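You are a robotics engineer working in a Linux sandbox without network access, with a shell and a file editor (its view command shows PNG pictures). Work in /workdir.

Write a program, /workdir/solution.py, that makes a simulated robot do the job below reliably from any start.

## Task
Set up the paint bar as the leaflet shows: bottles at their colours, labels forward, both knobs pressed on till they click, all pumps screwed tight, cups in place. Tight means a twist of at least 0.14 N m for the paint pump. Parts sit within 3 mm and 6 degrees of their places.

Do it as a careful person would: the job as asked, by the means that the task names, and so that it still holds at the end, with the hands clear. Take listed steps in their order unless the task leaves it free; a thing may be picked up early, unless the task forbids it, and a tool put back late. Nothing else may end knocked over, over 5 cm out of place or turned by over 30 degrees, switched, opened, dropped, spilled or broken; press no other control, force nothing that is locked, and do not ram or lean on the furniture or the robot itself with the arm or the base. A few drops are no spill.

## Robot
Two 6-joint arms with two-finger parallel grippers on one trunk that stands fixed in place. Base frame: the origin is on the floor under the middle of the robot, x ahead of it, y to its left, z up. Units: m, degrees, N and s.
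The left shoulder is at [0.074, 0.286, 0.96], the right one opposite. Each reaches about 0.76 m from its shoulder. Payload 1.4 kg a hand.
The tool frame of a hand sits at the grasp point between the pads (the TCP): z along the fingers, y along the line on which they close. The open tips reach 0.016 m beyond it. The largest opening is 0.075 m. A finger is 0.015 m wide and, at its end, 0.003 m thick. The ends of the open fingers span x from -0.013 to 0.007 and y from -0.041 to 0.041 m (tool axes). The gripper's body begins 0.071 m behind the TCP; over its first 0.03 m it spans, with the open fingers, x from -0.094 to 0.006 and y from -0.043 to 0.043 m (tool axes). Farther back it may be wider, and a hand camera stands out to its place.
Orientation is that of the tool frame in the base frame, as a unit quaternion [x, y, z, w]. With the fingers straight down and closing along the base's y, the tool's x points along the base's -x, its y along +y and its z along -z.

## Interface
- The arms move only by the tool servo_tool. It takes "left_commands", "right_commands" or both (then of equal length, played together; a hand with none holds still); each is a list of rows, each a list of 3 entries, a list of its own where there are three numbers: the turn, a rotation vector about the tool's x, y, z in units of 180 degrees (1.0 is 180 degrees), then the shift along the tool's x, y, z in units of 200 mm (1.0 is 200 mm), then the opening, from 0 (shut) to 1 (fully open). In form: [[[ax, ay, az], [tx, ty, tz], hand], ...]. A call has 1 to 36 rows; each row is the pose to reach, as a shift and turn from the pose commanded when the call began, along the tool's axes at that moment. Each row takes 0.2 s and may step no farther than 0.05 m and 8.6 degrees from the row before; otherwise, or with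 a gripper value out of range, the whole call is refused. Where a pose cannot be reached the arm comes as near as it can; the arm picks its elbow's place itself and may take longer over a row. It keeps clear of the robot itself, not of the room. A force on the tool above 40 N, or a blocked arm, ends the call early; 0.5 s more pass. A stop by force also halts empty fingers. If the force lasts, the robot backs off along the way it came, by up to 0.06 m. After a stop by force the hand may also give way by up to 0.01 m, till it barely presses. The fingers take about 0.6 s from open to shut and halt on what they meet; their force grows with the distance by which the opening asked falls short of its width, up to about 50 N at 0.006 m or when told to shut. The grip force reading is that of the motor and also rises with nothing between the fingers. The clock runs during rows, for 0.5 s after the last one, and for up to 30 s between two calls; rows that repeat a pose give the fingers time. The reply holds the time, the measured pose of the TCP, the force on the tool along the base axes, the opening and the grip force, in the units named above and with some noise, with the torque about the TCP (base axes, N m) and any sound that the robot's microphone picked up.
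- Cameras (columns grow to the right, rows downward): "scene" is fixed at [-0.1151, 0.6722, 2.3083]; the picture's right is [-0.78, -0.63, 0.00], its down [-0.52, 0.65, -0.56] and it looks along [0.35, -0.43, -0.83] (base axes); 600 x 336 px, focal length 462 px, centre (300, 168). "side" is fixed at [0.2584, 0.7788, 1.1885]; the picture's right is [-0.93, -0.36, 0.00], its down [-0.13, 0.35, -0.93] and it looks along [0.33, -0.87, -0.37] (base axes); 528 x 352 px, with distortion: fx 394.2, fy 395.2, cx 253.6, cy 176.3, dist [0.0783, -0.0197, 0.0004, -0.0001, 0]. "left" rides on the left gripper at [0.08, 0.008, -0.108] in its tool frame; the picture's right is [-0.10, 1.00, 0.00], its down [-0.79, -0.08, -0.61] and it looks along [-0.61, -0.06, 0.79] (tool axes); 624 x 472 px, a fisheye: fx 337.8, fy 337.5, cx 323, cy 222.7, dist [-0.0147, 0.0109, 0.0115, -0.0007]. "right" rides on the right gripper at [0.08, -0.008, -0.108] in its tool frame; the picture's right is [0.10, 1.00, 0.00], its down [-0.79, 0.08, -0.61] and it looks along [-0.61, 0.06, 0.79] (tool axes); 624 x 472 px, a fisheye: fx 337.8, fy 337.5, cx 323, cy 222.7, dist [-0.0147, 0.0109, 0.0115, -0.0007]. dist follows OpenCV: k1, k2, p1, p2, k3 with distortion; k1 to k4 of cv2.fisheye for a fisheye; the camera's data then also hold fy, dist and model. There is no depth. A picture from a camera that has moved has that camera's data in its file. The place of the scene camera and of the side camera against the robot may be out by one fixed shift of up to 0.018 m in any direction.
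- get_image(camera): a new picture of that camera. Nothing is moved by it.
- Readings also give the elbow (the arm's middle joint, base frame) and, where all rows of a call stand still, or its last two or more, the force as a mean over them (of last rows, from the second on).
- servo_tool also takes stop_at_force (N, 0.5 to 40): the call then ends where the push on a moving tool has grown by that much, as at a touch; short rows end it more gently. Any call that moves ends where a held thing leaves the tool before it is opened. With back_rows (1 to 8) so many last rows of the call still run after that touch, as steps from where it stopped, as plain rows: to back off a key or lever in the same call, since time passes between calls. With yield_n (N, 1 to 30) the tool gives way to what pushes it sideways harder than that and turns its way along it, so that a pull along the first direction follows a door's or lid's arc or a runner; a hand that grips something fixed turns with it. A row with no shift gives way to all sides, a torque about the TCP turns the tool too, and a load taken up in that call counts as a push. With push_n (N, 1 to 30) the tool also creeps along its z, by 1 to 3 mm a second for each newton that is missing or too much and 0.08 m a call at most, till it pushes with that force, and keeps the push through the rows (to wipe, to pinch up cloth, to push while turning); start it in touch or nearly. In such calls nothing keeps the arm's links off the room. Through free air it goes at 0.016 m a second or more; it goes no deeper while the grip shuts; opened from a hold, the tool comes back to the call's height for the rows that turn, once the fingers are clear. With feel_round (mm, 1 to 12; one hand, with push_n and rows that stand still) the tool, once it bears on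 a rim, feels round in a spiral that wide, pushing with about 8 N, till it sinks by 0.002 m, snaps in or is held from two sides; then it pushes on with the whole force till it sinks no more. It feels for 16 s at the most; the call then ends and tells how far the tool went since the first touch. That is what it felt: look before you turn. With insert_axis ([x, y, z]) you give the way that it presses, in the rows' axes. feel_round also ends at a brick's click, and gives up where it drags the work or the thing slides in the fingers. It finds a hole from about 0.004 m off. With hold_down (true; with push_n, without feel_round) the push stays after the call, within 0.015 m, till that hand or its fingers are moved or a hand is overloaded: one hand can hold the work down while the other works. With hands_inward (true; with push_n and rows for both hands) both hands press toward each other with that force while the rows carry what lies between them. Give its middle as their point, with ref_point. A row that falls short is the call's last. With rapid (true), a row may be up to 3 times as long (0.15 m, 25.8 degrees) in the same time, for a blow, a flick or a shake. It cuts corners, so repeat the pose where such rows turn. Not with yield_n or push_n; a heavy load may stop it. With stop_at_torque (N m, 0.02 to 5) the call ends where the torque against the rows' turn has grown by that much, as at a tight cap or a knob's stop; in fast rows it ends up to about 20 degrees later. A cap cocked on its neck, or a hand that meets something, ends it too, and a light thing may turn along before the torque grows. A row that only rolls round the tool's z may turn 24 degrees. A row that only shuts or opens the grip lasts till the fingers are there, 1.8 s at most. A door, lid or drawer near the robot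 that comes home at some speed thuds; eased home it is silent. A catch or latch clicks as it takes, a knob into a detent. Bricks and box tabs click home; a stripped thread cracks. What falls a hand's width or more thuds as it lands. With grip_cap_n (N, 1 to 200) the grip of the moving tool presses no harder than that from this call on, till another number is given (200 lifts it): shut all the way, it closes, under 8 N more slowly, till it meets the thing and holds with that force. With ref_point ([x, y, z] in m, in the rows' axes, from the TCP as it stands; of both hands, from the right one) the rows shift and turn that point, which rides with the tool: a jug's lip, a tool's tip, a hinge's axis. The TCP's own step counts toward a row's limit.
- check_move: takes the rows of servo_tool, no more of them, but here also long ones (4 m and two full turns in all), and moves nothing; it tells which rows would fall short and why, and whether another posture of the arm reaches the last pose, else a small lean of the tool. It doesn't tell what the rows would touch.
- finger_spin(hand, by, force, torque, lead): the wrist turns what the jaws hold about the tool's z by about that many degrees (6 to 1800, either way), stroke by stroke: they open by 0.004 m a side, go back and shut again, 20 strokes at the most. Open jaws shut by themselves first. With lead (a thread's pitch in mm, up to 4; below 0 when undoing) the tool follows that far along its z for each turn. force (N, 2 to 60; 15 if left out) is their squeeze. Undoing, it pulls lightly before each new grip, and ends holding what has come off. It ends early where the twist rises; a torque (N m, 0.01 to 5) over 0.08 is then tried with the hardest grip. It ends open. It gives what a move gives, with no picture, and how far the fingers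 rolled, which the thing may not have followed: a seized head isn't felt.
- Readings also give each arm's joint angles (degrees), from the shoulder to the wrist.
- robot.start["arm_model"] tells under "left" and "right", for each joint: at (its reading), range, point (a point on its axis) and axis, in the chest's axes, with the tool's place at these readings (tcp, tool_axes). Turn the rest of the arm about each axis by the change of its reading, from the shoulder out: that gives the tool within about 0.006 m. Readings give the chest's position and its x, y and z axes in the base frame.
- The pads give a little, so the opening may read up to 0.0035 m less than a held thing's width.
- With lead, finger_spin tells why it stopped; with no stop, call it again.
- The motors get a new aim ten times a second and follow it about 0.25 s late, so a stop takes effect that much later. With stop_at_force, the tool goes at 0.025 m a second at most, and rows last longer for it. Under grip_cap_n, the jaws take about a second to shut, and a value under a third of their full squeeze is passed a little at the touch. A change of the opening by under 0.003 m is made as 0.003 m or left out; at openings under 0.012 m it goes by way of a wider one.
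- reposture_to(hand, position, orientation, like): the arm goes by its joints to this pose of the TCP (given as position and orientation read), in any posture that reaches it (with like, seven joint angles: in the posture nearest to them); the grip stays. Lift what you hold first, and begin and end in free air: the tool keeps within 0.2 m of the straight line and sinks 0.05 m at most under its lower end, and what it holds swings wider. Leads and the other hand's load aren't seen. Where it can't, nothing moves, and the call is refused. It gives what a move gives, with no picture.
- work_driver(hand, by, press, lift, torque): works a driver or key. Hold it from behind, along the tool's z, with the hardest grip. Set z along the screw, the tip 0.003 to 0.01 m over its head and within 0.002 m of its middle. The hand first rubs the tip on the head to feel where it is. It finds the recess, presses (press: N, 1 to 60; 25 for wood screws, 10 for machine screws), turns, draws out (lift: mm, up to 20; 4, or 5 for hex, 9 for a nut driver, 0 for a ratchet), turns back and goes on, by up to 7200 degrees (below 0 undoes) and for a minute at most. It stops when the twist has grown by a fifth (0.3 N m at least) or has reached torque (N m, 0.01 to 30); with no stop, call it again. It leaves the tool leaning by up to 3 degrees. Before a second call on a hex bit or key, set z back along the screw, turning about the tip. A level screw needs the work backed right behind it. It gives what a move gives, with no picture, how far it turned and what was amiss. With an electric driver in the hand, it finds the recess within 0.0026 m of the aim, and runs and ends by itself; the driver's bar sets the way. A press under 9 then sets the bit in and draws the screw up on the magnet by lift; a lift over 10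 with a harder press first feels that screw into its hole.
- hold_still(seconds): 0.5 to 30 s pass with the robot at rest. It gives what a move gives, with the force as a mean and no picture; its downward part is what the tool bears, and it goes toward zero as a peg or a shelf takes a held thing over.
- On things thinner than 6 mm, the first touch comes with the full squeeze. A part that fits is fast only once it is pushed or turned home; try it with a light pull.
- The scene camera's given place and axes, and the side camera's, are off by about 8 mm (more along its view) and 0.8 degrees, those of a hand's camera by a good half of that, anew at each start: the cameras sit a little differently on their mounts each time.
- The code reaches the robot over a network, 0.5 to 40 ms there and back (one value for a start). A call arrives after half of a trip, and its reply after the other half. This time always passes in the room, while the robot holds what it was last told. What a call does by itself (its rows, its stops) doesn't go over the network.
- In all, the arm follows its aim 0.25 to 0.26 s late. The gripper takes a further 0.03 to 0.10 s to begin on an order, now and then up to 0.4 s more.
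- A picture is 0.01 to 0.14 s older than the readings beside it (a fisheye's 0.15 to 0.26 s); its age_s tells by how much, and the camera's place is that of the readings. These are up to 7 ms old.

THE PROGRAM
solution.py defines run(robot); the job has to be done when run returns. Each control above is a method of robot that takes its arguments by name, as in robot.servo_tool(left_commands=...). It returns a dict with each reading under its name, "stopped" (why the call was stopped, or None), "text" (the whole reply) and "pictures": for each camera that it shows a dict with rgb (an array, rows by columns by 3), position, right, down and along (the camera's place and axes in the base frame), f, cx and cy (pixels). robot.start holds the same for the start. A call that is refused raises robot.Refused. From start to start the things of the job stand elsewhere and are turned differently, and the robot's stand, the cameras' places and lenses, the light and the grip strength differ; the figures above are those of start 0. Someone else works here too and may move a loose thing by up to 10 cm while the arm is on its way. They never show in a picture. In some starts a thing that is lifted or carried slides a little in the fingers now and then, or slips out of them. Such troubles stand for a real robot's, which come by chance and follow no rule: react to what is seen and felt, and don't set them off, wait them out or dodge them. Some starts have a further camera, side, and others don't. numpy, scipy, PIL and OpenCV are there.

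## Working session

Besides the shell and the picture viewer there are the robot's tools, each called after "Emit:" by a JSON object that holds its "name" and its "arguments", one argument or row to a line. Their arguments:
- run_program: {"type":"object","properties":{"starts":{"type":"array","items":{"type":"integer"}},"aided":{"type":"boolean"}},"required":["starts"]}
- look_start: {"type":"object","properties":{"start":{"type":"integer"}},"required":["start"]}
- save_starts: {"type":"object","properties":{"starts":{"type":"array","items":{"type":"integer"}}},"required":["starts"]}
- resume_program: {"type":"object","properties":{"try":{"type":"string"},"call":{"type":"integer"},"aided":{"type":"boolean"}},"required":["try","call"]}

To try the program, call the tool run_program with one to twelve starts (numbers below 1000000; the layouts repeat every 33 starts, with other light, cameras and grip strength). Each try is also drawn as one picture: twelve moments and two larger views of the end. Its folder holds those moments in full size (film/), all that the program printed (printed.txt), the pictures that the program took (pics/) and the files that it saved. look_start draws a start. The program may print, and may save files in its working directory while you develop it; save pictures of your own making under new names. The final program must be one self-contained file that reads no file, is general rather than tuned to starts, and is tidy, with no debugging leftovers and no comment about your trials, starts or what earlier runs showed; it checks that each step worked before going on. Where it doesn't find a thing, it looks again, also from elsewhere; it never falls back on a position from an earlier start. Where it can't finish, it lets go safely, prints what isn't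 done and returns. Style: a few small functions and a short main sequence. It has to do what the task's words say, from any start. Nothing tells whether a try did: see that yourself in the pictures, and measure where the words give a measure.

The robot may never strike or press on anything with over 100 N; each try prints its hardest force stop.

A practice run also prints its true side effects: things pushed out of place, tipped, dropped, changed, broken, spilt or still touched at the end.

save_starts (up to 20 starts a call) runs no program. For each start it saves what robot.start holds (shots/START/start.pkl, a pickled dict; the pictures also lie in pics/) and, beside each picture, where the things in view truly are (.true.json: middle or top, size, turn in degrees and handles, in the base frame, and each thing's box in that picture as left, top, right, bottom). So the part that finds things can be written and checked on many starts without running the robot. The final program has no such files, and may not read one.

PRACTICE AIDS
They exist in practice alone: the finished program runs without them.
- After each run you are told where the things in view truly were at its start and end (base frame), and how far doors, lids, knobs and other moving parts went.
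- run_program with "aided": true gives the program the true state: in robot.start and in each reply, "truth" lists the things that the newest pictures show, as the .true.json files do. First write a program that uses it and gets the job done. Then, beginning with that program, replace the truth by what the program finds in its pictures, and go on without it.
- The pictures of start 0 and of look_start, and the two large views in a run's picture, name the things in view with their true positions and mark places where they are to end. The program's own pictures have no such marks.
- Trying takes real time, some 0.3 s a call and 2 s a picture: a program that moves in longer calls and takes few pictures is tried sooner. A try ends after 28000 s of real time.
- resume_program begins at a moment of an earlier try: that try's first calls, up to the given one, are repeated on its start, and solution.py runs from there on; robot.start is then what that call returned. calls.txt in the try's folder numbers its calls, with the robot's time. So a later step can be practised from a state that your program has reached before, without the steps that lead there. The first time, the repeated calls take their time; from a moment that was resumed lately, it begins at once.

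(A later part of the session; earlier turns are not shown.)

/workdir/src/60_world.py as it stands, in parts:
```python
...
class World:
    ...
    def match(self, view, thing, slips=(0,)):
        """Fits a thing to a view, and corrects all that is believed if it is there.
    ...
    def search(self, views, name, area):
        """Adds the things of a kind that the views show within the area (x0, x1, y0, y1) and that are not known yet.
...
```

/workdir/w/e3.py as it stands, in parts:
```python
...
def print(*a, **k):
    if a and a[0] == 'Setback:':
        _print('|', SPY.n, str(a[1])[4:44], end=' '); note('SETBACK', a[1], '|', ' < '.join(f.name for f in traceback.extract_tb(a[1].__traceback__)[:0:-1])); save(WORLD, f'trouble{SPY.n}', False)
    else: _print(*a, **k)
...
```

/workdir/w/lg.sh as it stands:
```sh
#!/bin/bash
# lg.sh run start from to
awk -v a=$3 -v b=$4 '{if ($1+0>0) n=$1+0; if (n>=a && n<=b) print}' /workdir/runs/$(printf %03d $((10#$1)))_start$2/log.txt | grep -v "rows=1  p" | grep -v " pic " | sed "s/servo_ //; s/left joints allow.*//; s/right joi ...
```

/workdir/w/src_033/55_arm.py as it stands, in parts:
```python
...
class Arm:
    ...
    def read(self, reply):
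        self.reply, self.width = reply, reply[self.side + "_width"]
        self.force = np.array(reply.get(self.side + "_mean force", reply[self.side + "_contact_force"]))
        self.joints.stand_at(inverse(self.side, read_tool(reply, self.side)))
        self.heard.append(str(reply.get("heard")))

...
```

```bash
cd /workdir; cat src/50_finding.py src/65_grips.py; sed -n 1,193p src/55_arm.py
```

```text
# ---------------------------------------------------------------- finding things

def probes(shape, T):
    """Points that should show the shape's paints, points round it that should not, and their weights."""
    rng, inside, outside = np.random.default_rng(0), {}, []
    for prism in (*shape.solids, *shape.marks):
        if prism.paint in (None, "steel"):
            continue
        low = max(prism.z0, prism.z1 - 0.004) if prism.crisp else prism.z0
        points = np.c_[prism.middle + 0.75 * prism.half * rng.uniform(-1, 1, (40, 2)), rng.uniform(low, prism.z1, 40)]
        for mark in shape.marks if prism.crisp else ():
            if mark.round:
                points = points[norm(points[:, :2] - mark.middle, axis=1) > mark.corner + 0.002]
        inside.setdefault(prism.paint, []).extend(points[:int(4 + 16 / len(shape.solids) ** 2 + 80 * (2 * prism.half.max() + prism.z1 - low))])
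        ring = np.concatenate([prism.ring(z, 0.007) for z in (low, (low + prism.z1) / 2, prism.z1)])
        ring = rng.permutation(ring[shape.distance(ring) > 0.006]) if len(ring) else ring
        outside += [(point, PAINT[prism.paint]) for point in ring[:int(5 + 24 / len(shape.solids) ** 2 + 120 * prism.half.max())]]
    rows = [(point, PAINT[paint], 1 / len(points) / len(inside)) for paint, points in inside.items() for point in points]
    rows += [(point, paint, -0.7 / len(outside)) for point, paint in outside]
    points, paints, weights = map(np.array, zip(*rows))
    return apply(T, points), paints, weights


def agreement(views, points, paints):
    votes, shown = np.sum([view.votes(points.astype(np.float32), paints) for view in views], 0)
    return votes / (shown + 0.3)


def distinct(poses, scores, count, shift, turn):
    """The indices of the best poses that differ from each other by this shift or turn."""
    kept, left = [], np.argsort(-scores)
    while len(left) and len(kept) < count:
        kept.append(left[0])
        same_turn = (np.einsum("nij,ij->n", poses[left, :3, :3], poses[left[0], :3, :3]) - 1) / 2 > np.cos(turn)
        left = left[~same_turn | (norm(poses[left, :3, 3] - poses[left[0], :3, 3], axis=1) > shift)]
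    return kept


def perched(name, T):
    return name in PARTS and apply(T, KINDS[name].shape.skin)[:, 2].min() > TRAY_TOP + 0.0075


def slant(name, T):
    """By how many degrees a thing in about this pose may lean more or less: by more if it rests on another."""
    return 7 if perched(name, T) or name in PARTS and 0.3 < abs(lean(T) - np.pi / 2) < 1.27 else KINDS[name].lean


def hunches(views, name, rests, spots, count, riders):
    """Poses near the spots (x, y) at which the pictures' colours suit this kind of thing and what rides on it."""
    kind, tilt = KINDS[name], slant(name, rests[0])

    def suit(points, paints):
        lit = name == "cup" and lean(rests[0]) > 0.5  # A fallen cup turns its wall to the light.
        return agreement(views, points, paints) + (agreement(views, points, PAINT["white"]) if lit else 0)

    points, paints, weights = map(np.concatenate, zip(probes(kind.shape, np.eye(4)), *(probes(*rider) for rider in riders[:5])))
    keys, rng = apply(rests, np.array(kind.key[0]) / 1e3), np.random.default_rng(0)
    hits = suit(np.c_[spots, np.full(len(spots), keys[0, 2])], PAINT[kind.key[1]])
    seeds = spots[[k for k in np.argsort(-hits)[:kind.seeds] if hits[k] > 0.15]]
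    poses = (at(*seeds.T)[:, None] @ shifted(rests, keys * (-1, -1, 0))).reshape(-1, 4, 4)
    jitter = np.r_[rad([tilt ** 2 / 6, tilt ** 2 / 6, 3 + tilt]), 0.003, 0.003, min(tilt, 3) / 2e3]
    for share, keep in ((4, 2500), (1, 6 * count), (1, 4 * count), (1, 3 * count), (1, 2 * count), (1, count)):
        if not len(poses):
            break
        scores = suit(apply(poses, points[::share]), paints[::share]) @ weights[::share]
        poses = poses[np.argsort(-scores)[:keep] if share > 1 else distinct(poses, scores, keep, 0.014, rad(40))]
        if share == 1 and keep > count:
            steps = rng.normal(size=(24, 6)) * jitter * keep / count / 4 * (np.arange(24) > 0)[:, None]
            poses = nudged(np.tile(poses, (24, 1, 1)), np.repeat(steps, len(poses), 0))
    return poses


def lookalikes(name, T):
    """Other poses of a fallen bottle or cup that colours alone do not tell from this one."""
    shape = KINDS[name].shape
    others = turns(18) @ KINDS[name].fallen[0][0] if name == "cup" else np.zeros((0, 4, 4))
    end_for_end = T @ pose(rot(0, np.pi), UP * shape.solids[0].z1)
    return [end_for_end, *shifted(others, (apply(T, shape.centre) - apply(others, shape.centre)) * (1, 1, 0))]


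def label_sign(view, T, others):
    """Above zero where the bottle's front shows print, below where it is plain."""
    points = apply(T, np.stack(grid(np.linspace(-0.012, 0.012, 7), [-0.024], np.linspace(0.04, 0.072, 14)), 1))
    facing, seen = -T[:3, 1] @ unit(view.camera[:3, 3] - points[0]), view.sees(points, others).reshape(7, 14).all(1)
    if facing < 0.2 or seen.sum() < 3:
        return 0.0
    light = np.log(view.colours(view.pixels(points)).mean(-1) + 10).reshape(7, 14)[seen]
    return seen.mean() * facing * np.clip(np.median(abs(light[:, 2:] - light[:, :-2]).mean(1)) / 0.06 - 1, -1, 1)


def hole_sign(view, T, others):
    """Above zero where the knob's lower end is dark in its middle, below where it is plain."""
    points = apply(T, np.concatenate([apply(turns(8), (radius, 0, -0.0145)) for radius in (0.0015, 0.0054)]))
    facing = -T[:3, 2] @ unit(view.camera[:3, 3] - points[0])
    if facing < 0.3 or not view.sees(points, others).all():
        return 0.0
    middle, rim = np.log(view.colours(view.pixels(points))[:, 1:].mean(-1) + 3).reshape(2, 8)
    return facing ** 2 * np.clip((np.median(rim) - middle.mean()) / 0.12 - 1, -1, 1)


def corner_sign(view, T, others):
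    """Above zero where the knob's lower end fills the corners of its outline better than the upper one, which is chamfered."""
    sight = unit(apply(inv(T), view.camera[:3, 3]))
    end, limb, outward, along = grid((-1, 1), (-1, 1), (-0.003, 0, 0.003), (-0.0005, 0, 0.0005))
    points = apply(T, np.outer(limb * (0.0084 + outward + along), unit(np.cross(sight, UP))) + np.outer(end * (0.0137 + outward - along), UP))
    inner, corner, outer = np.moveaxis(tint(view.colours(view.pixels(points)), view.table)[:, 0].reshape(2, 2, 3, 3).mean(-1), -1, 0)
    usable = (view.sees(points, others).reshape(2, 2, 9).all(-1) & (outer - inner > 0.25)).all(0)
    fills = np.clip((outer - corner) / np.maximum(outer - inner, 0.25), 0, 1)
    return max(1 - 2 * sight[2] ** 2, 0) * np.clip((fills[0] - fills[1]) @ usable, -0.6, 0.6) / 2


def end_sign(view, T, others):
    return (hole_sign(view, T, others) + corner_sign(view, T, others)) * min(0.22 / norm(view.camera[:3, 3] - T[:3, 3]), 1) ** 3


def spout_signs(view, poses, others):
    """Above zero where the pump's spout shows black between lighter flanks, below where something else shows there.
    Where a pump or an arm is behind it, black tells nothing."""
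    eye, line = view.camera[:3, 3], apply(poses, np.linspace((0.015, 0, 0.031), (0.025, 0, 0.031), 5))
    points = line + np.multiply.outer((0, 0.009, -0.009, 0.003, -0.003), unit(np.cross(eye - line, poses[:, None, :3, 0])))
    dark = [(PUMP, poses[0])] + [each for each in others if each[0] is PUMP or isinstance(each[0], Balls)]
    clear = unhidden(eye, (2.5 * points - 1.5 * eye).reshape(-1, 3), dark).reshape(points.shape[:-1])
    tints = tint(view.colours(view.pixels(points[:3])), view.table) - PAINT_MEAN[PAINT["black"]]
    middle, *flanks = np.clip(3.2 - 5 * tints[..., 2], 0, 1) * np.clip(2 - 10 * norm(tints[..., :2], axis=-1), 0, 1)
    blot = np.minimum(middle, (flanks * clear[1:3]).sum(0) / np.maximum(clear[1:3].sum(0), 1))
    seen = view.sees(line.reshape(-1, 3), others).reshape(middle.shape) & clear[3:].all(0)
    return (seen * (middle - 0.35 - 0.65 * blot)).mean(1) * (0.4 + abs(unit(eye - poses[0, :3, 3]) @ poses[0, :3, 2]))


def one_by_one(sign):
    return lambda view, poses, others: np.array([sign(view, T, others) for T in poses])


# The ways round that the outline does not tell apart, and the sign that does.
SIGNS = {"knob": (pose(rot(0, [0, np.pi])), one_by_one(end_sign)), "pump": (turns(36), spout_signs),
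         **dict.fromkeys(COLOURS, (turns(4), one_by_one(label_sign)))}
FACES = {"knob": (0, 0, -1), "pump": (0, 0, 1), **dict.fromkeys(COLOURS, (0, -1, 0))}


# ---------------------------------------------------------------- ways to hold the things

GRIP = np.dtype([("pose", float, (4, 4)), ("width", float), ("opening", float), ("cost", float), ("final", bool), ("skew", float)])
ROUND = np.arange(0, 360, 10)


def grips(point, depth, width, opening, azimuths, tilts, rolls=(0, 180), best=0, cost=0.0, final=True, skews=(0,), axis=(0, 0)):
    """Grips in a thing's own axes (mm, degrees), with the finger tips this deep past the point.
    The point is turned about the axis by each azimuth. Those that are not final only serve to lay the thing elsewhere.
    Fingers that come skew swing the thing round as they shut."""
    azimuth, tilt, roll, skew = grid(azimuths, tilts, rolls, skews)
    found = np.zeros(len(tilt), GRIP)
    points = (rot(2, rad(azimuth)) @ np.array(point) + (*axis, 0)) / 1e3
    found["pose"] = tool_pose(points, rad(azimuth), rad(tilt), rad(roll)) @ at(z=depth / 1e3 - 0.016)
    found["width"], found["opening"], found["final"], found["skew"] = width / 1e3, opening / 1e3, final, rad(skew)
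    found["cost"] = cost + abs(tilt - best) / 60 + abs(skew) / 12
    return found


def as_taken(grips):
    """The grips as the fingers come to them."""
    taken = grips.copy()
    taken["pose"] = grips["pose"] @ at(yaw=grips["skew"])
    return taken


def usable(shape, *families):
    """The grips in which the hand, but for its finger tips, is clear of the thing, both shut and open."""
    found = np.concatenate(families)
    for version, key, room in ((np.copy, "width", 0.004), (as_taken, "opening", 0.0)):
        balls = hand_balls(found[key] + room)
        free = clearance([(shape, np.eye(4))], apply(version(found)["pose"], balls[..., :3]), balls[..., 3])
        found = found[((free > np.clip(-0.1 * balls[..., 2] - 0.002, 0.0005, 0.01)) | (balls[..., 2] > 0.004)).all(1)]
    return found


GRIPS = {
    "base": usable(BASE, *[grips((way * BACK_ROW, y, 24), 9, 16.6, 42, [90 * way], (0, 15, 30, 45), cost=abs(y) / 2)
                           for way in (1, -1) for y in (0, 66, -66)],
                   *[grips((x, way * 61.4, 24), 9, 11.3, 36, [90 - 90 * way], (0, 15, 30, 45), cost=0.5) for way in (1, -1) for x in (33, -33)]),
    **dict.fromkeys(COLOURS, usable(
        BOTTLES["white"], grips((0, 0, 123.5), 10, 22, 50, ROUND, (0, 15, 30, 45, 60, 75, 88), best=20),
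        *[grips((0, 0, z), 4, 47.2, opening, (0, 90, 180, 270), np.arange(30, 151, 15), best=60, cost=cost + abs(z - 60) / 40, final=False)
          for z in (20, 40, 60, 85) for opening, cost in ((66, 1), (58, 2))])),
    "plate": usable(PLATE, *[grips((x, 0, 4), 5, 42, opening, (0, 180), (0, 10, 20, 30, 45), cost=cost + abs(x) / 30)
                             for x in range(-66, 67, 22) for opening, cost in ((62, 0), (53, 1))]),
    "knob": usable(KNOB, *[grips((0, 0, 3), depth, 18.4, 36, ROUND, np.arange(0, 140, 10), best=45, cost=cost) for depth, cost in ((6.5, 0), (3.5, 0.5))],
                   grips((0, 0, 0), 5, 29, 44, ROUND, [90], (90, 270), best=90, cost=1, final=False)),
    "pump": usable(PUMP, *[grips((0, 0, z), depth, 33, 50, ROUND, np.arange(0, 130, 10), best=30, cost=cost) for z, depth, cost in ((0, 9, 0), (2, 4, 0.4))],
                   *[grips((0, 0, z), 4.5, width, width + 18, ROUND, np.arange(30, 151, 15), best=90, cost=cost, final=False)
                     for z, width, cost in ((-22, 12, 0.5), (-55, 6, 1), (30, 21, 1))],
                   *[grips((0, 0, z), 4, 6, 20, ROUND, np.arange(30, 151, 10), best=90, cost=cost, final=False, skews=(-26, -13, 0, 13, 26))
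                     for z, cost in ((-78, 1.2), (-100, 1.5))],
                   *[grips((0, 0, z), 2, width, width + 10, np.arange(0, 360, 7.5), np.arange(20, 161, 10), best=90, cost=6, final=False, skews=skews)
                     for z, width, skews in ((30, 21, (-10, 0, 10)), (17, 9, (-10, 0, 10)), (-100, 6, (-26, -13, 0, 13, 26)))],
                   *[grips(point, 4, width, width + 10, ROUND, [90], (90, 270), best=90, cost=cost, final=False, skews=(-13, 0, 13))
                     for point, width, cost in (((-12, 0, 0), 18, 1), ((-9.5, 0, 30), 10.8, 6))]),
    "rail": usable(RAIL, grips((0, 0, 10), 4, 46, 66, (0, 180), (0, 15, 30, 45), final=False),
                   grips((2, 0, 16), 6, 32, 44, (90, 270), (0, 20, 40, 45, 50), best=45),
                   *[grips((x, y, 16), 6, 6, 20, (0, 180), (0, 15, 30), cost=0.5) for x in (33, -33) for y in (20, -20)]),
    "cup": usable(CUP, grips((0, 0, 29), 7, 38, 53, ROUND, (0, 15, 30, 45), best=15),
                  grips((0, 0, 24), 6, 37.5, 53, ROUND, (45, 55, 65), best=15, cost=1),
                  *[grips((0, 0, z), 6, width, 53, ROUND, tilts, best=90, cost=2, final=False)
                    for z, width, tilts in ((20, 37, (75, 90, 105)), (12, 34.5, (120, 135, 150)))]),
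}
# The grips that draw a far base nearer by a post, the shut fingers just over a knob, and the grips that turn a pump.
WORKING_GRIPS = {
    "base": usable(BASE, *[grips((0, 0, 75), 10, 11.6, 40, ROUND, (45, 60, 75), best=60, axis=(x, BACK_ROW)) for x in POSTS]),
    "knob": usable(KNOB, grips((0, 0, 14.5), -5, 0, 0, ROUND, (5, 10, 15, 25), [0], best=10)),
    "pump": usable(Shape(PUMP.solids, bulges=[Prism(None, 12, 18, 26, 35, 21.5)]),
                   grips((0, 0, 3), 5, 33, 45, ROUND, (5, 15, 25, 35), [0], best=15),
                   grips((-2, 0, 30), 4, 21, 34, (-20, -10, 0, 10, 20, 160, 170, 180, 190, 200), (5, 15, 25, 35), [0], best=15, cost=9)),
}


# ---------------------------------------------------------------- driving an arm

WIDEST = 0.075
BACK_OFF = at(z=-0.04)


class Trouble(Exception):
    """A step went wrong; it may be tried again."""


class NoWay(Trouble):
    """A move was not begun."""


def read_tool(reply, side):
    return pose(Rotation.from_quat(reply[side + "_orientation"]).as_matrix(), reply[side + "_position"])


def read_camera(picture):
    return pose(np.transpose([picture["right"], picture["down"], picture["along"]]), picture["position"])


# The joints are springs (N m per radian) with friction: each trails its order by a slack that builds up over a short way.
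# The shoulder's slack grows with the weight on it.
STIFFNESS = np.array([80, 80, 75, 10.5, 10, 10])
SLACK, SLACK_GAIN = rad([0.24, 0.2, 0.45, 0.42, 0.32, 0.34]), rad([0, 0.045, 0, 0, 0, 0])
SLACK_WAY = rad([0.25, 0.08, 0.07, 0.11, 0.19, 0.15])


def trail(slack, move, most):
    full = most * np.sign(move)
    return full + (slack - full) * np.exp(-abs(move) / SLACK_WAY)


class Arm:
    """Poses are true poses in the room; q are joint angles as the arm reads them.
    The order last given is q plus the slack, the flex under the load's weight and the press, and a trim."""

    def __init__(self, robot, belief, side):
        self.robot, self.side, self.opening, self.tables, self.heard = robot, side, WIDEST, [], []
        self.load, self.hold, self.stops = None, None, np.zeros((0, 6))
        reading = read_tool(robot.start, side)
        self.mount = inv(reading) @ read_camera(robot.start["pictures"][side])
        self.joints = Joints(belief, side, inverse(side, reading))
        self.camera = Frame(belief, self.joints, self.mount, spread(0.3, 4))
        self.order, self.slack, self.trim = self.joints.q, np.zeros(6), np.zeros(6)
        self.read(robot.start)

    @property
    def pose(self):
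        return self.joints.pose

    def as_held(self):
        """The grip on the load as it is seen to be."""
        grip = self.hold.copy()
        grip["pose"] = inv(self.load.local)
        return grip

    def read(self, reply):
        self.reply, self.width = reply, reply[self.side + "_width"]
        self.force = np.array(reply.get(self.side + "_mean force", reply[self.side + "_contact_force"]))
        self.joints.stand_at(inverse(self.side, read_tool(reply, self.side)))
        self.heard.append(str(reply.get("heard")))

    def balls(self, q=None, width=None):
        q, width = self.joints.q if q is None else q, self.width if width is None else width
        centres, radii = arm_balls(self.side, q + self.joints.bias, width)
        return apply(self.joints.foot, centres), radii

    def flex(self, qs, push=None, spot=None):
        """How far the orders must lead the joints to bear the load, and to push with a force at a spot of the tool."""
        axes, points, tools = chain(self.side, qs)
        middle = apply(self.load.local, self.load.shape.centre) if self.load else np.zeros(3)
        forces = [(middle, UP * self.load.kind.weight if self.load else 0 * UP), (middle if spot is None else spot, 0 * UP if push is None else push)]
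        return sum(np.cross(axes, apply(tools, where)[..., None, :] - points) @ force for where, force in forces) / STIFFNESS

    def most_slack(self, q):
        return SLACK + SLACK_GAIN * abs(weight_torques(self.side, q))

    def twist(self, point):
        """The torque on the hand about an upright axis through a point."""
        return self.reply[self.side + "_ft_torque"][2] + np.cross(self.pose[:3, 3] - point, self.force)[2]

    def play(self, orders, **options):
        """Runs one row for each order."""
        steps = inv(forward(self.side, self.order)) @ forward(self.side, orders)
        rows = [[(rotvec(step) / np.pi).tolist(), (step[:3, 3] / 0.2).tolist(), self.opening / WIDEST] for step in steps]
        try:
            self.read(self.robot.servo_tool(**{self.side + "_commands": rows}, **options))
        except self.robot.Refused as refusal:
            raise Trouble(f"a move was refused ({refusal})") from None
        self.order = orders[-1]
        if self.reply["stopped"]:
            self.take_stop(self.reply["stopped"])

    def take_stop(self, reason):
        """A stop sets the order to the place reached. It is harmless if the arm only lagged at the end of a long reach."""
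        q, aim = self.joints.q, self.order - self.slack - self.trim - self.flex(self.order)
        sag = self.flex(q) * ("left the tool" not in reason)
        self.slack, self.trim = -np.clip(sag, -self.most_slack(q), self.most_slack(q)), np.zeros(6)
        self.order = q + sag + self.slack
        if "blocked" not in reason or norm(gap(*forward(self.side, [q, aim]))[3:]) > 0.05 or norm(self.force) > 12:
            raise Trouble(f"the {self.side} arm was {reason}")

    def pause(self, rows=1, **options):
        self.play([self.order] * rows, **options)

    def reaches(self, qs):
        return self.joints.room(qs) > min(-rad(1.5), self.joints.room(self.joints.q) - 0.01)

    def follow(self, path, pace=0.04, push=None, spot=None):
        """Goes along a dense path, at most the pace (m) a row, starting and stopping gently.
        With a push (N) it is in touch with something; else it goes through free air."""
        if not self.reaches(path).all():
            raise Trouble(f"the {self.side} arm cannot reach")
        while len(path):
            slacks, most = [self.slack], self.most_slack(path[-1])
            for move in np.diff(np.r_[[self.joints.q], path], axis=0):
                slacks.append(trail(slacks[-1], move, most))
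            orders = np.r_[[self.order], path + slacks[1:] + self.flex(path, push, spot) + self.trim]
            steps = gap(*forward(self.side, [orders[:-1], orders[1:]]))
            way = np.r_[0, np.cumsum(np.maximum(norm(steps[:, :3], axis=1) / min(rad(8), 4 * pace), norm(steps[:, 3:], axis=1) / pace) + 1e-9)]
            end = max(np.searchsorted(way, 22, "right") - 1, 1)
            time = np.linspace(0, 1, min(int(1.3 * way[end]) + 2, 35))[1:]
            marks = way[end] * (time - 0.3 * np.sin(2 * np.pi * time) / (2 * np.pi))
            self.slack = slacks[end]
            rows = np.transpose([np.interp(np.r_[0, marks, way[end]], way, joint) for joint in orders.T])
            self.play(rows[1:])
            if push is None and not self.reply["stopped"]:
                self.review(rows, path[end - 1])
            path = path[end:]

    def review(self, rows, aim):
        """After rows meant for free air: goes back along them if the arm has met something, else learns from them."""
        weight, q = self.load.kind.weight if self.load else 0.0, self.joints.q
        short = norm(gap(*forward(self.side, [q, aim]))[3:])
        resisted = (norm(self.force + UP * weight) - weight / 2) * (short > 0.004)
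        if resisted > (3.8 if short > 0.018 else 7):
            self.play(rows[max(norm(rows - q, axis=1).argmin() - 2, 0):][::-1])
            raise Trouble(f"the {self.side} arm has met something")
        if resisted < 4.5:
            self.learn(aim - q, self.most_slack(q))

    def learn(self, short, most):
        """Puts down what a move fell short by to slack, then to trim, and the rest to a misjudged order."""
        slack = np.clip(self.slack + 0.77 * short, -most, most)
        trim, bound = self.trim + short + self.slack - slack, most + 0.4 * abs(self.flex(self.joints.q))
        self.slack, self.trim = slack, np.clip(trim, -bound, bound)
        self.order = self.order + self.trim - trim

    def line(self, T):
        """The path on which the tool goes straight to a pose."""
        step = gap(self.pose, T)
        return self.joints.solve(between(self.pose, T, np.linspace(0, 1, int(100 * norm(step[3:]) + 30 * norm(step[:3])) + 2)[1:]))

    def glide(self, T, pace=0.02, push=None, spot=None):
        self.follow(self.line(T), pace, push, spot)

    def glide_towards(self, T, pace=0.02):
        """Goes as far as the joints allow."""
        path = self.line(T)
        self.follow(path[np.logical_and.accumulate(self.reaches(path))], pace)

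    def back_off(self):
        self.glide_towards(self.pose @ BACK_OFF)

    def miss(self, aim, point=(0, 0, 0)):
        """How far this point of the tool is from where the pose puts it; the height matters less."""
        return norm((apply(aim, point) - apply(self.pose, point)) * (1, 1, 0.55)) + 0.02 * norm(gap(self.pose, aim)[:3])

    def settle(self, aim, within, tries, point=(0, 0, 0)):
        for _ in range(tries):
            if self.miss(aim, point) > within:
                self.glide(aim)

    def grip(self, opening, force=200):
        self.opening = np.clip(opening, 0, WIDEST)
        self.pause(grip_cap_n=force)

    def snap(self, picture=None):
        """A view of the hand's camera."""
        if picture is None:
            self.pause()
            picture = self.robot.get_image(camera=self.side)["pictures"][self.side]
            self.joints.stand_at(inverse(self.side, read_camera(picture) @ inv(self.mount)))
        view = View(picture, self.width, self.camera.local)
        if len(self.tables) < 9:
            self.tables.append(table_colour(view.rgb))
        view.arm, view.q, view.lag, view.camera = self, self.joints.q, self.joints.lag, self.camera.pose
        view.table = np.median(self.tables, 0)
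        return view
```

```bash
cd /workdir; python - <<'E'
import glob,re
for f in sorted(glob.glob('runs/03[012]_start*/log.txt')):
    L=open(f,errors='ignore').read().split('\n'); cur=None; out=[]; n=0
    for l in L:
        m=re.match(r'(\d+) ',l)
        if m: n=int(m[1])
        if l.startswith('#') and ' take ' in l: cur=l.split()[2]; 
        if cur=='cup' and l.startswith('#'):
            if ' take ' in l: out.append('| t%s'%re.search(r'tilt (\d+)',l)[1])
            if ' sits ' in l: out.append(l.split()[2])
            if 'SETBACK' in l: out.append('SB(%d %s)'%(n,l[11:40]))
    print(f[5:17],' '.join(out))
E
grep -n "def fit" -A75 src/30_views.py | head -120
```

```text
030_start110 | t45 -0.2 -0.1 | t46 -0.8 -0.3 | t15 -1.9 -1.9 | t15 -0.8 -0.3
030_start111 | t46 -0.7 -0.4 | t45 -0.3 -0.3 | t45 -0.8 -0.8 | t45 0.1 0.1
030_start112 | t15 -1.4 -1.4 | t46 -0.2 -0.0 | t15 -0.9 -0.9 | t31 -0.1 0.0
030_start113 | t45 -0.2 0.2 | t45 -0.7 -0.3 | t29 -2.0 -2.0 | t15 -1.6 -0.6
030_start114 | t46 -0.1 -0.1 | t45 -0.2 -0.1 | t45 -1.0 -1.0 | t45 -0.3 -0.4
030_start115 
030_start116 | t46 -0.9 -0.5 | t46 -0.8 -0.3 | t45 -1.0 -1.0 | t15 -1.3 -0.7
030_start117 | t45 -0.4 -0.6 | t45 -0.2 -0.2 | t29 0.3 0.3 | t45 -0.7 -0.2
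030_start118 | t45 0.0 -0.2 | t45 -1.3 -0.7 | t45 -0.0 0.2 | t45 -0.7 -0.7
030_start119 | t46 -0.4 0.0 | t46 -0.3 -0.3 | t45 -0.5 -0.5 | t45 0.1 0.1
031_start120 | t46 -0.3 0.0 | t45 -0.4 -0.2 | t15 -1.4 -1.4 | t15 -1.3 -0.6
031_start121 | t46 -0.4 -0.1 | t46 -0.5 -0.1 | t45 -0.4 -0.2 | t45 -0.6 -0.6
031_start122 | t46 -0.4 -0.1 | t46 -0.2 -0.5 | t46 -0.8 -0.8 | t31 -1.1 -1.1
031_start123 | t45 0.1 -0.0 | t46 -0.2 -0.3 | t45 0.1 0.1 | t45 -0.0 -0.0
031_start124 | t45 -0.0 0.3 | t46 0.0 -0.1 | t46 SB(1413 the left arm was stopped in r) SB(1458 the cup is not to be seen ove) | t46 4.0 4.0 SB(1611 no cup is to be seen | handie) SB(1718 no cup is to be seen | handie) SB(1818 no cup is to be seen | handie) SB(1916 no cup is to be seen | handie) SB(2022 no cup is to be seen | handie) SB(2122 no cup is to be seen | handie) SB(2224 no cup is to be seen | handie) | t9 | t39 2.5 0.8
031_start125 | t46 -0.4 -0.3 | t46 | t45 0.2 -0.2 | t30 -1.2 -0.4 | t30 -1.4 -1.4
031_start126 | t45 -0.7 -0.8 | t45 -0.3 -0.3 | t45 -0.0 -0.2 | t15 -2.0 -0.4
031_start127 | t46 | t45 -0.5 0.0 | t45 -0.4 -0.2 | t45 -0.5 -0.5 | t46 -0.6 -0.9
031_start128 | t46 -0.1 -0.3 | t45 0.2 -0.0 | t45 5.0 5.0 SB(1418 the cup does not sit in its s) | t30 -0.7 -0.7
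031_start129 | t45 -0.2 -0.2 | t45 -0.5 -0.5 | t45 3.4 3.4 | t16 -0.7 -0.6
032_start130 | t45 -0.3 -0.2 | t46 -0.0 -0.2 | t45 -0.6 -0.6 | t15 -1.4 -0.6
032_start131 | t45 -0.2 0.3 | t46 -0.2 -0.2 | t45 -0.5 -0.5 | t30 -1.9 -1.9
032_start132 | t46 -0.6 -0.2 | t45 -0.2 -0.1 | t45 -0.6 -0.6 | t30 -0.5 -0.5
032_start133 | t46 0.5 0.5 | t46 -0.2 -0.2 | t29 -2.0 -2.0 | t30 -1.1 -0.7
032_start134 | t45 0.1 -0.2 | t30 -0.8 -0.5 | t30 -1.0 -0.8 | t30 -0.8 -0.8
032_start135 | t45 0.1 -0.0 | t45 -0.6 -0.6 | t45 -0.1 -0.1 | t45 -0.7 -0.7
032_start136 | t47 -0.2 -0.2 | t46 | t45 -0.5 -0.3 | t46 -0.6 -0.6 | t15 -1.7 -0.5
032_start137 | t45 0.2 0.2 | t45 -0.3 -0.2 | t45 1.1 0.9 | t45 0.3 -0.1
032_start138 | t46 0.0 0.0 | t45 | t46 -0.0 0.1 | t45 -0.2 -0.3 | t45 -0.0 -0.2
032_start139 | t46 4.4 4.4 SB(1302 the cup does not sit in its s) | t15 -0.4 -0.4 | t15 1.0 1.0 | t30 0.2 0.2
126:def fit(view, shape, guess, doubt, others=()):
127-    """Lays the shape's outline on the picture's edges, near a guess of the given covariance.
128-    The step is in units of that doubt; its last entry lets blur swell or shrink the outline."""
129-    values, vectors = np.linalg.eigh(doubt)
130-    root, step, reach = vectors * np.sqrt(np.maximum(values, 0)), np.zeros(7), 60
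131-    while True:
132-        pixels, normals, paints, slopes = view.outline(shape, nudged(guess, root @ step[:6]), others)
133-        if len(pixels) < 8:
134-            return Fit(guess, np.zeros((6, 6)), np.zeros(6), 0.0, 0)
135-        reach = int(np.clip(3 * np.percentile(norm(slopes @ root, axis=1), 80), 3, max(reach // 2, 3)))
136-        offsets, merits = view.edges_near(pixels, normals, paints, reach)
137-        swell = np.full(len(pixels), BLUR)
138-        step, hits, aims = best_step(offsets - BLUR * step[6], merits, np.c_[slopes @ root, swell], step, max(reach / 4, 1))
139-        if reach == 3:
140-            weights = hits / (0.15 + 0.012 * len(hits))
141-            weighted = slopes.T * weights - np.outer(slopes.T @ weights, weights) / (weights.sum() + BLUR ** -2)
142-            return Fit(nudged(guess, root @ step[:6]), weighted @ slopes, weighted @ aims, hits.mean(), len(hits))
143-
144-
```

```bash
cd /workdir/w; bash lg.sh 31 128 1390 1418; echo; bash lg.sh 32 139 1275 1302; grep -n "sits 3.4" ../runs/031_start129/log.txt; ls ../runs/031_start128 | grep -c "^v_"; ls ../runs/031_start128 | grep ck_ | tr '\n' ' '
```

```text
1390 t=1946.0 l rows=1 {'grip_cap_n': 5} p=[359.3 311.7 785.9] F=[-0.5, -0.7, 0.7] w=36.3 
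1391 t=1947.4 l rows=4 p=[358.6 311.7 816.2] F=[0.2, -0.2, 0.1] w=36.3 err=[-0.8 -0.1 0.2] 0.5 
# look 1393 l cup 0.54/27(2)
# width 36.3 None
1394 t=1951.6 l rows=8 p=[380.4 218.5 854.8] F=[-0.6, 0.8, 0.3] w=36.3 err=[ 1. -0.3 -0. ] 0.3 
1395 t=1953.5 l rows=7 p=[374.4 122.3 828.3] F=[0.2, 0.4, 0.0] w=36.3 err=[-1.3 -1.8 -0.7] 0.1 
1396 t=1955.9 l rows=9 p=[349.9 -3.3 840. ] F=[-0.7, 1.1, -0.6] w=36.3 err=[ 1.6 -3.1 2.9] 0.8 
1397 t=1957.4 l rows=5 p=[365. -56.3 831.6] F=[-1.0, 1.2, -0.1] w=36.3 err=[-1.1 -0.2 0.4] 0.5 
# look 1399 l bas 0.58/229(1) cup 0.53/26(1) blu 0.29/25!(1) red 0.75/12(1) yel 0.52/18(3) whi 0.25/27!(2) pla 0.76/28(0) rai 0.48/122(0) cup 0.68/21(1) cup 0.72/22(1) kno 0.69/20(2) kno 0.5
1400 t=1962.6 r rows=18 p=[ 340.2 -214.9 980.3] F=[1.4, -0.6, 0.7] w=75.0 err=[ 0.2 -2. -2.4] 0.9 
1401 t=1963.6 l rows=2 p=[364.2 -59.5 827.4] F=[-0.2, 1.5, 0.6] w=36.3 err=[ 0.1 -0.4 -0.2] 0.2 
# look 1403 l bas 0.63/223(0) cup 0.58/27(1) blu 0.33/23!(0) red 0.56/14(2) yel 0.59/18(3) whi 0.29/25!(2) pla 0.69/26(0) rai 0.45/117(0) cup 0.68/21(1) cup 0.74/22(0) kno 0.67/20(1) kno 0.5
# look 1405 r bas 0.67/92(2) cup 0.38/26!(2) blu 0.60/10(0) kno 0.65/20(1) pum 0.58/73(1)
1406 t=1966.4 l rows=2 p=[362.4 -58.2 822.7] F=[-0.3, 1.8, 0.1] w=36.3 err=[-1.4 1.1 -1. ] 0.3 
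1407 t=1967.4 l rows=2 p=[364.3 -60.2 823. ] F=[-0.7, 0.1, 0.1] w=36.3 err=[ 0.3 -1.2 -0.7] 0.3 
1408 t=1968.3 l rows=2 p=[365. -58.8 823.5] F=[0.1, -0.2, 0.1] w=36.3 err=[ 0.2 -0.5 -0.2] 0.1 
1409 t=1970.6 l rows=9 p=[365.4 -58.5 814.3] F=[0.1, 0.2, 2.6] w=36.3 err=[ 0.4 -0.3 0.6] 0.6 P[-0. -0. -0.5]
# dip [0. 0.] [ 0.7 0.5 -6.4]
1410 t=1971.5 l rows=2 p=[367.2 -59.5 813.4] F=[-0.2, 0.9, 2.5] w=36.3 err=[ 2.2 -1.3 3.7] 0.8 P[-0. -0. -1.]
# look 1412 l bas 0.61/210(1) cup 0.62/14(1) blu 0.42/17!(0) red 0.54/15(0) yel 0.50/11(2) whi 0.32/21!(2) pla 0.82/19(0) rai 0.40/114(0) cup 0.63/21(1) cup 0.65/22(0) kno 0.69/18(1) kno 0.6
# look 1414 r bas 0.71/78(1) cup 0.31/13!(2) blu 0.62/9(0) kno 0.72/20(0) pum 0.58/73(1)
# sits 5.0 None
1415 t=1974.4 l rows=1 {'grip_cap_n': 200} p=[365.1 -56.9 807.1] F=[0.0, -0.3, 0.8] w=53.5 
1416 t=1975.9 l rows=5 p=[336.8 -51.7 833.4] F=[1.0, -1.4, 0.1] w=53.5 err=[-1.2 0.1 -2.9] 0.4 
# look 1418 r bas 0.67/78(0) cup 0.51/20!(5) blu 0.61/9(1) kno 0.74/20(1) pum 0.58/73(1)
# sits 5.0
# SETBACK the cup does not sit in its seat | insert < install
# [trouble1418] call 1418 t=1977 cpu=154

1275 t=1895.2 l rows=7 p=[362.3 156.9 845. ] F=[-0.6, -0.2, 0.9] w=36.1 err=[0. 2. 0.9] 0.6 
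1276 t=1897.5 l rows=9 p=[371.3 110.7 821.2] F=[-0.8, 1.3, 0.3] w=36.1 err=[ 1.5 -1.2 1.1] 0.3 
# look 1278 l bas 0.64/183(1) cup 0.65/25(0) blu 0.37/15!(0) red 0.72/17(1) yel 0.36/27!(1) whi 0.29/25!(1) pla 0.74/23(0) rai 0.64/138(1) pum 0.56/68(1) pum 0.48/52(0)
1279 t=1903.2 r rows=20 p=[413.8 -15.3 900. ] F=[-1.3, 0.2, 0.8] w=75.0 err=[3.1 0.4 1.1] 1.0 
1280 t=1904.1 l rows=2 p=[371.2 113.1 816.2] F=[-0.8, 0.7, 0.0] w=36.1 err=[ 0.5 -0.7 1.4] 0.2 
# look 1282 l bas 0.65/178(1) cup 0.68/25(0) blu 0.17/13!(0) red 0.79/16(2) yel 0.44/27(1) whi 0.37/25!(2) pla 0.58/21(1) rai 0.64/132(0) pum 0.53/62(2) pum 0.49/46(1)
# look 1284 r bas 0.55/180(1) cup 0.39/29!(2) blu 0.50/27(1) kno 0.53/20!(2) pum 0.37/62!(1)
1285 t=1907.1 l rows=2 p=[371.1 116.9 814. ] F=[-1.3, 0.1, 0.9] w=36.1 err=[-0.4 1.6 -1.1] 0.6 
# look 1287 l bas 0.65/181(0) cup 0.69/25(0) blu 0.49/17(0) red 0.85/14(1) yel 0.42/27(1) whi 0.39/25!(3) pla 0.64/21(1) rai 0.63/134(0) pum 0.55/62(1) pum 0.44/37(0)
# look 1289 r bas 0.55/180(0) cup 0.40/28!(2) blu 0.52/27(1) kno 0.55/20!(2) pum 0.35/62!(1)
1290 t=1910.0 l rows=2 p=[371.1 114.6 810.1] F=[-0.5, 0.5, 1.3] w=36.1 err=[-0.1 -0.5 -1.1] 0.1 
1291 t=1910.9 l rows=2 p=[369.8 114.6 809.7] F=[0.1, 1.0, -0.6] w=36.1 err=[-0.5 1. -1.5] 0.5 
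1292 t=1911.8 l rows=2 p=[369.8 112.8 810.7] F=[1.1, -1.3, -1.2] w=36.1 err=[-0.5 -0.8 -0.5] 0.1 
1293 t=1914.0 l rows=8 p=[371.1 113.9 802.5] F=[-0.1, 0.0, 2.4] w=36.1 err=[0.8 0.3 1.3] 0.3 P[-0. -0. -0.5]
# dip [0. 0.] [ 1.3 -0.1 -5.7]
1294 t=1915.1 l rows=3 p=[373.7 115.3 800.2] F=[-0.1, -0.2, 1.9] w=36.1 err=[2.5 0.2 3. ] 0.9 P[-0. -0. -1.]
# look 1296 l bas 0.63/151(0) cup 0.44/13!(1) red 0.91/11(1) yel 0.58/23(1) whi 0.47/24(2) pla 0.60/11(0) rai 0.58/125(0) pum 0.55/61(2) pum 0.45/29(1)
# look 1298 r bas 0.56/158(0) cup 0.15/13!(1) blu 0.48/27(1) kno 0.55/20!(3) pum 0.35/62!(1)
# sits 4.4 None
1299 t=1918.2 l rows=1 {'grip_cap_n': 200} p=[373.8 115.3 799.8] F=[0.1, 0.2, -0.6] w=53.1 
1300 t=1919.8 l rows=5 p=[346.4 110.4 828.3] F=[0.4, -0.6, -0.3] w=53.1 err=[ 0.5 0.2 -0.1] 0.1 
# look 1302 r bas 0.52/169(0) cup 0.40/22!(3) blu 0.52/27(1) kno 0.49/20!(4) pum 0.33/62!(0)
# sits 4.4
# SETBACK the cup does not sit in its seat | insert < install
# [trouble1302] call 1302 t=1920 cpu=174
1880:#  sits 3.4 None
1886:#  sits 3.4
260
ck_blue3.pkl ck_cup12.pkl ck_cup13.pkl ck_cup14.pkl ck_cup15.pkl ck_end.pkl ck_knob5.pkl ck_knob6.pkl ck_plate4.pkl ck_pump10.pkl ck_pump7.pkl ck_pump8.pkl ck_pump9.pkl ck_rail11.pkl ck_red2.pkl ck_survey.pkl ck_trouble1418.pkl ck_white0.pkl ck_yellow1.pkl 
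```

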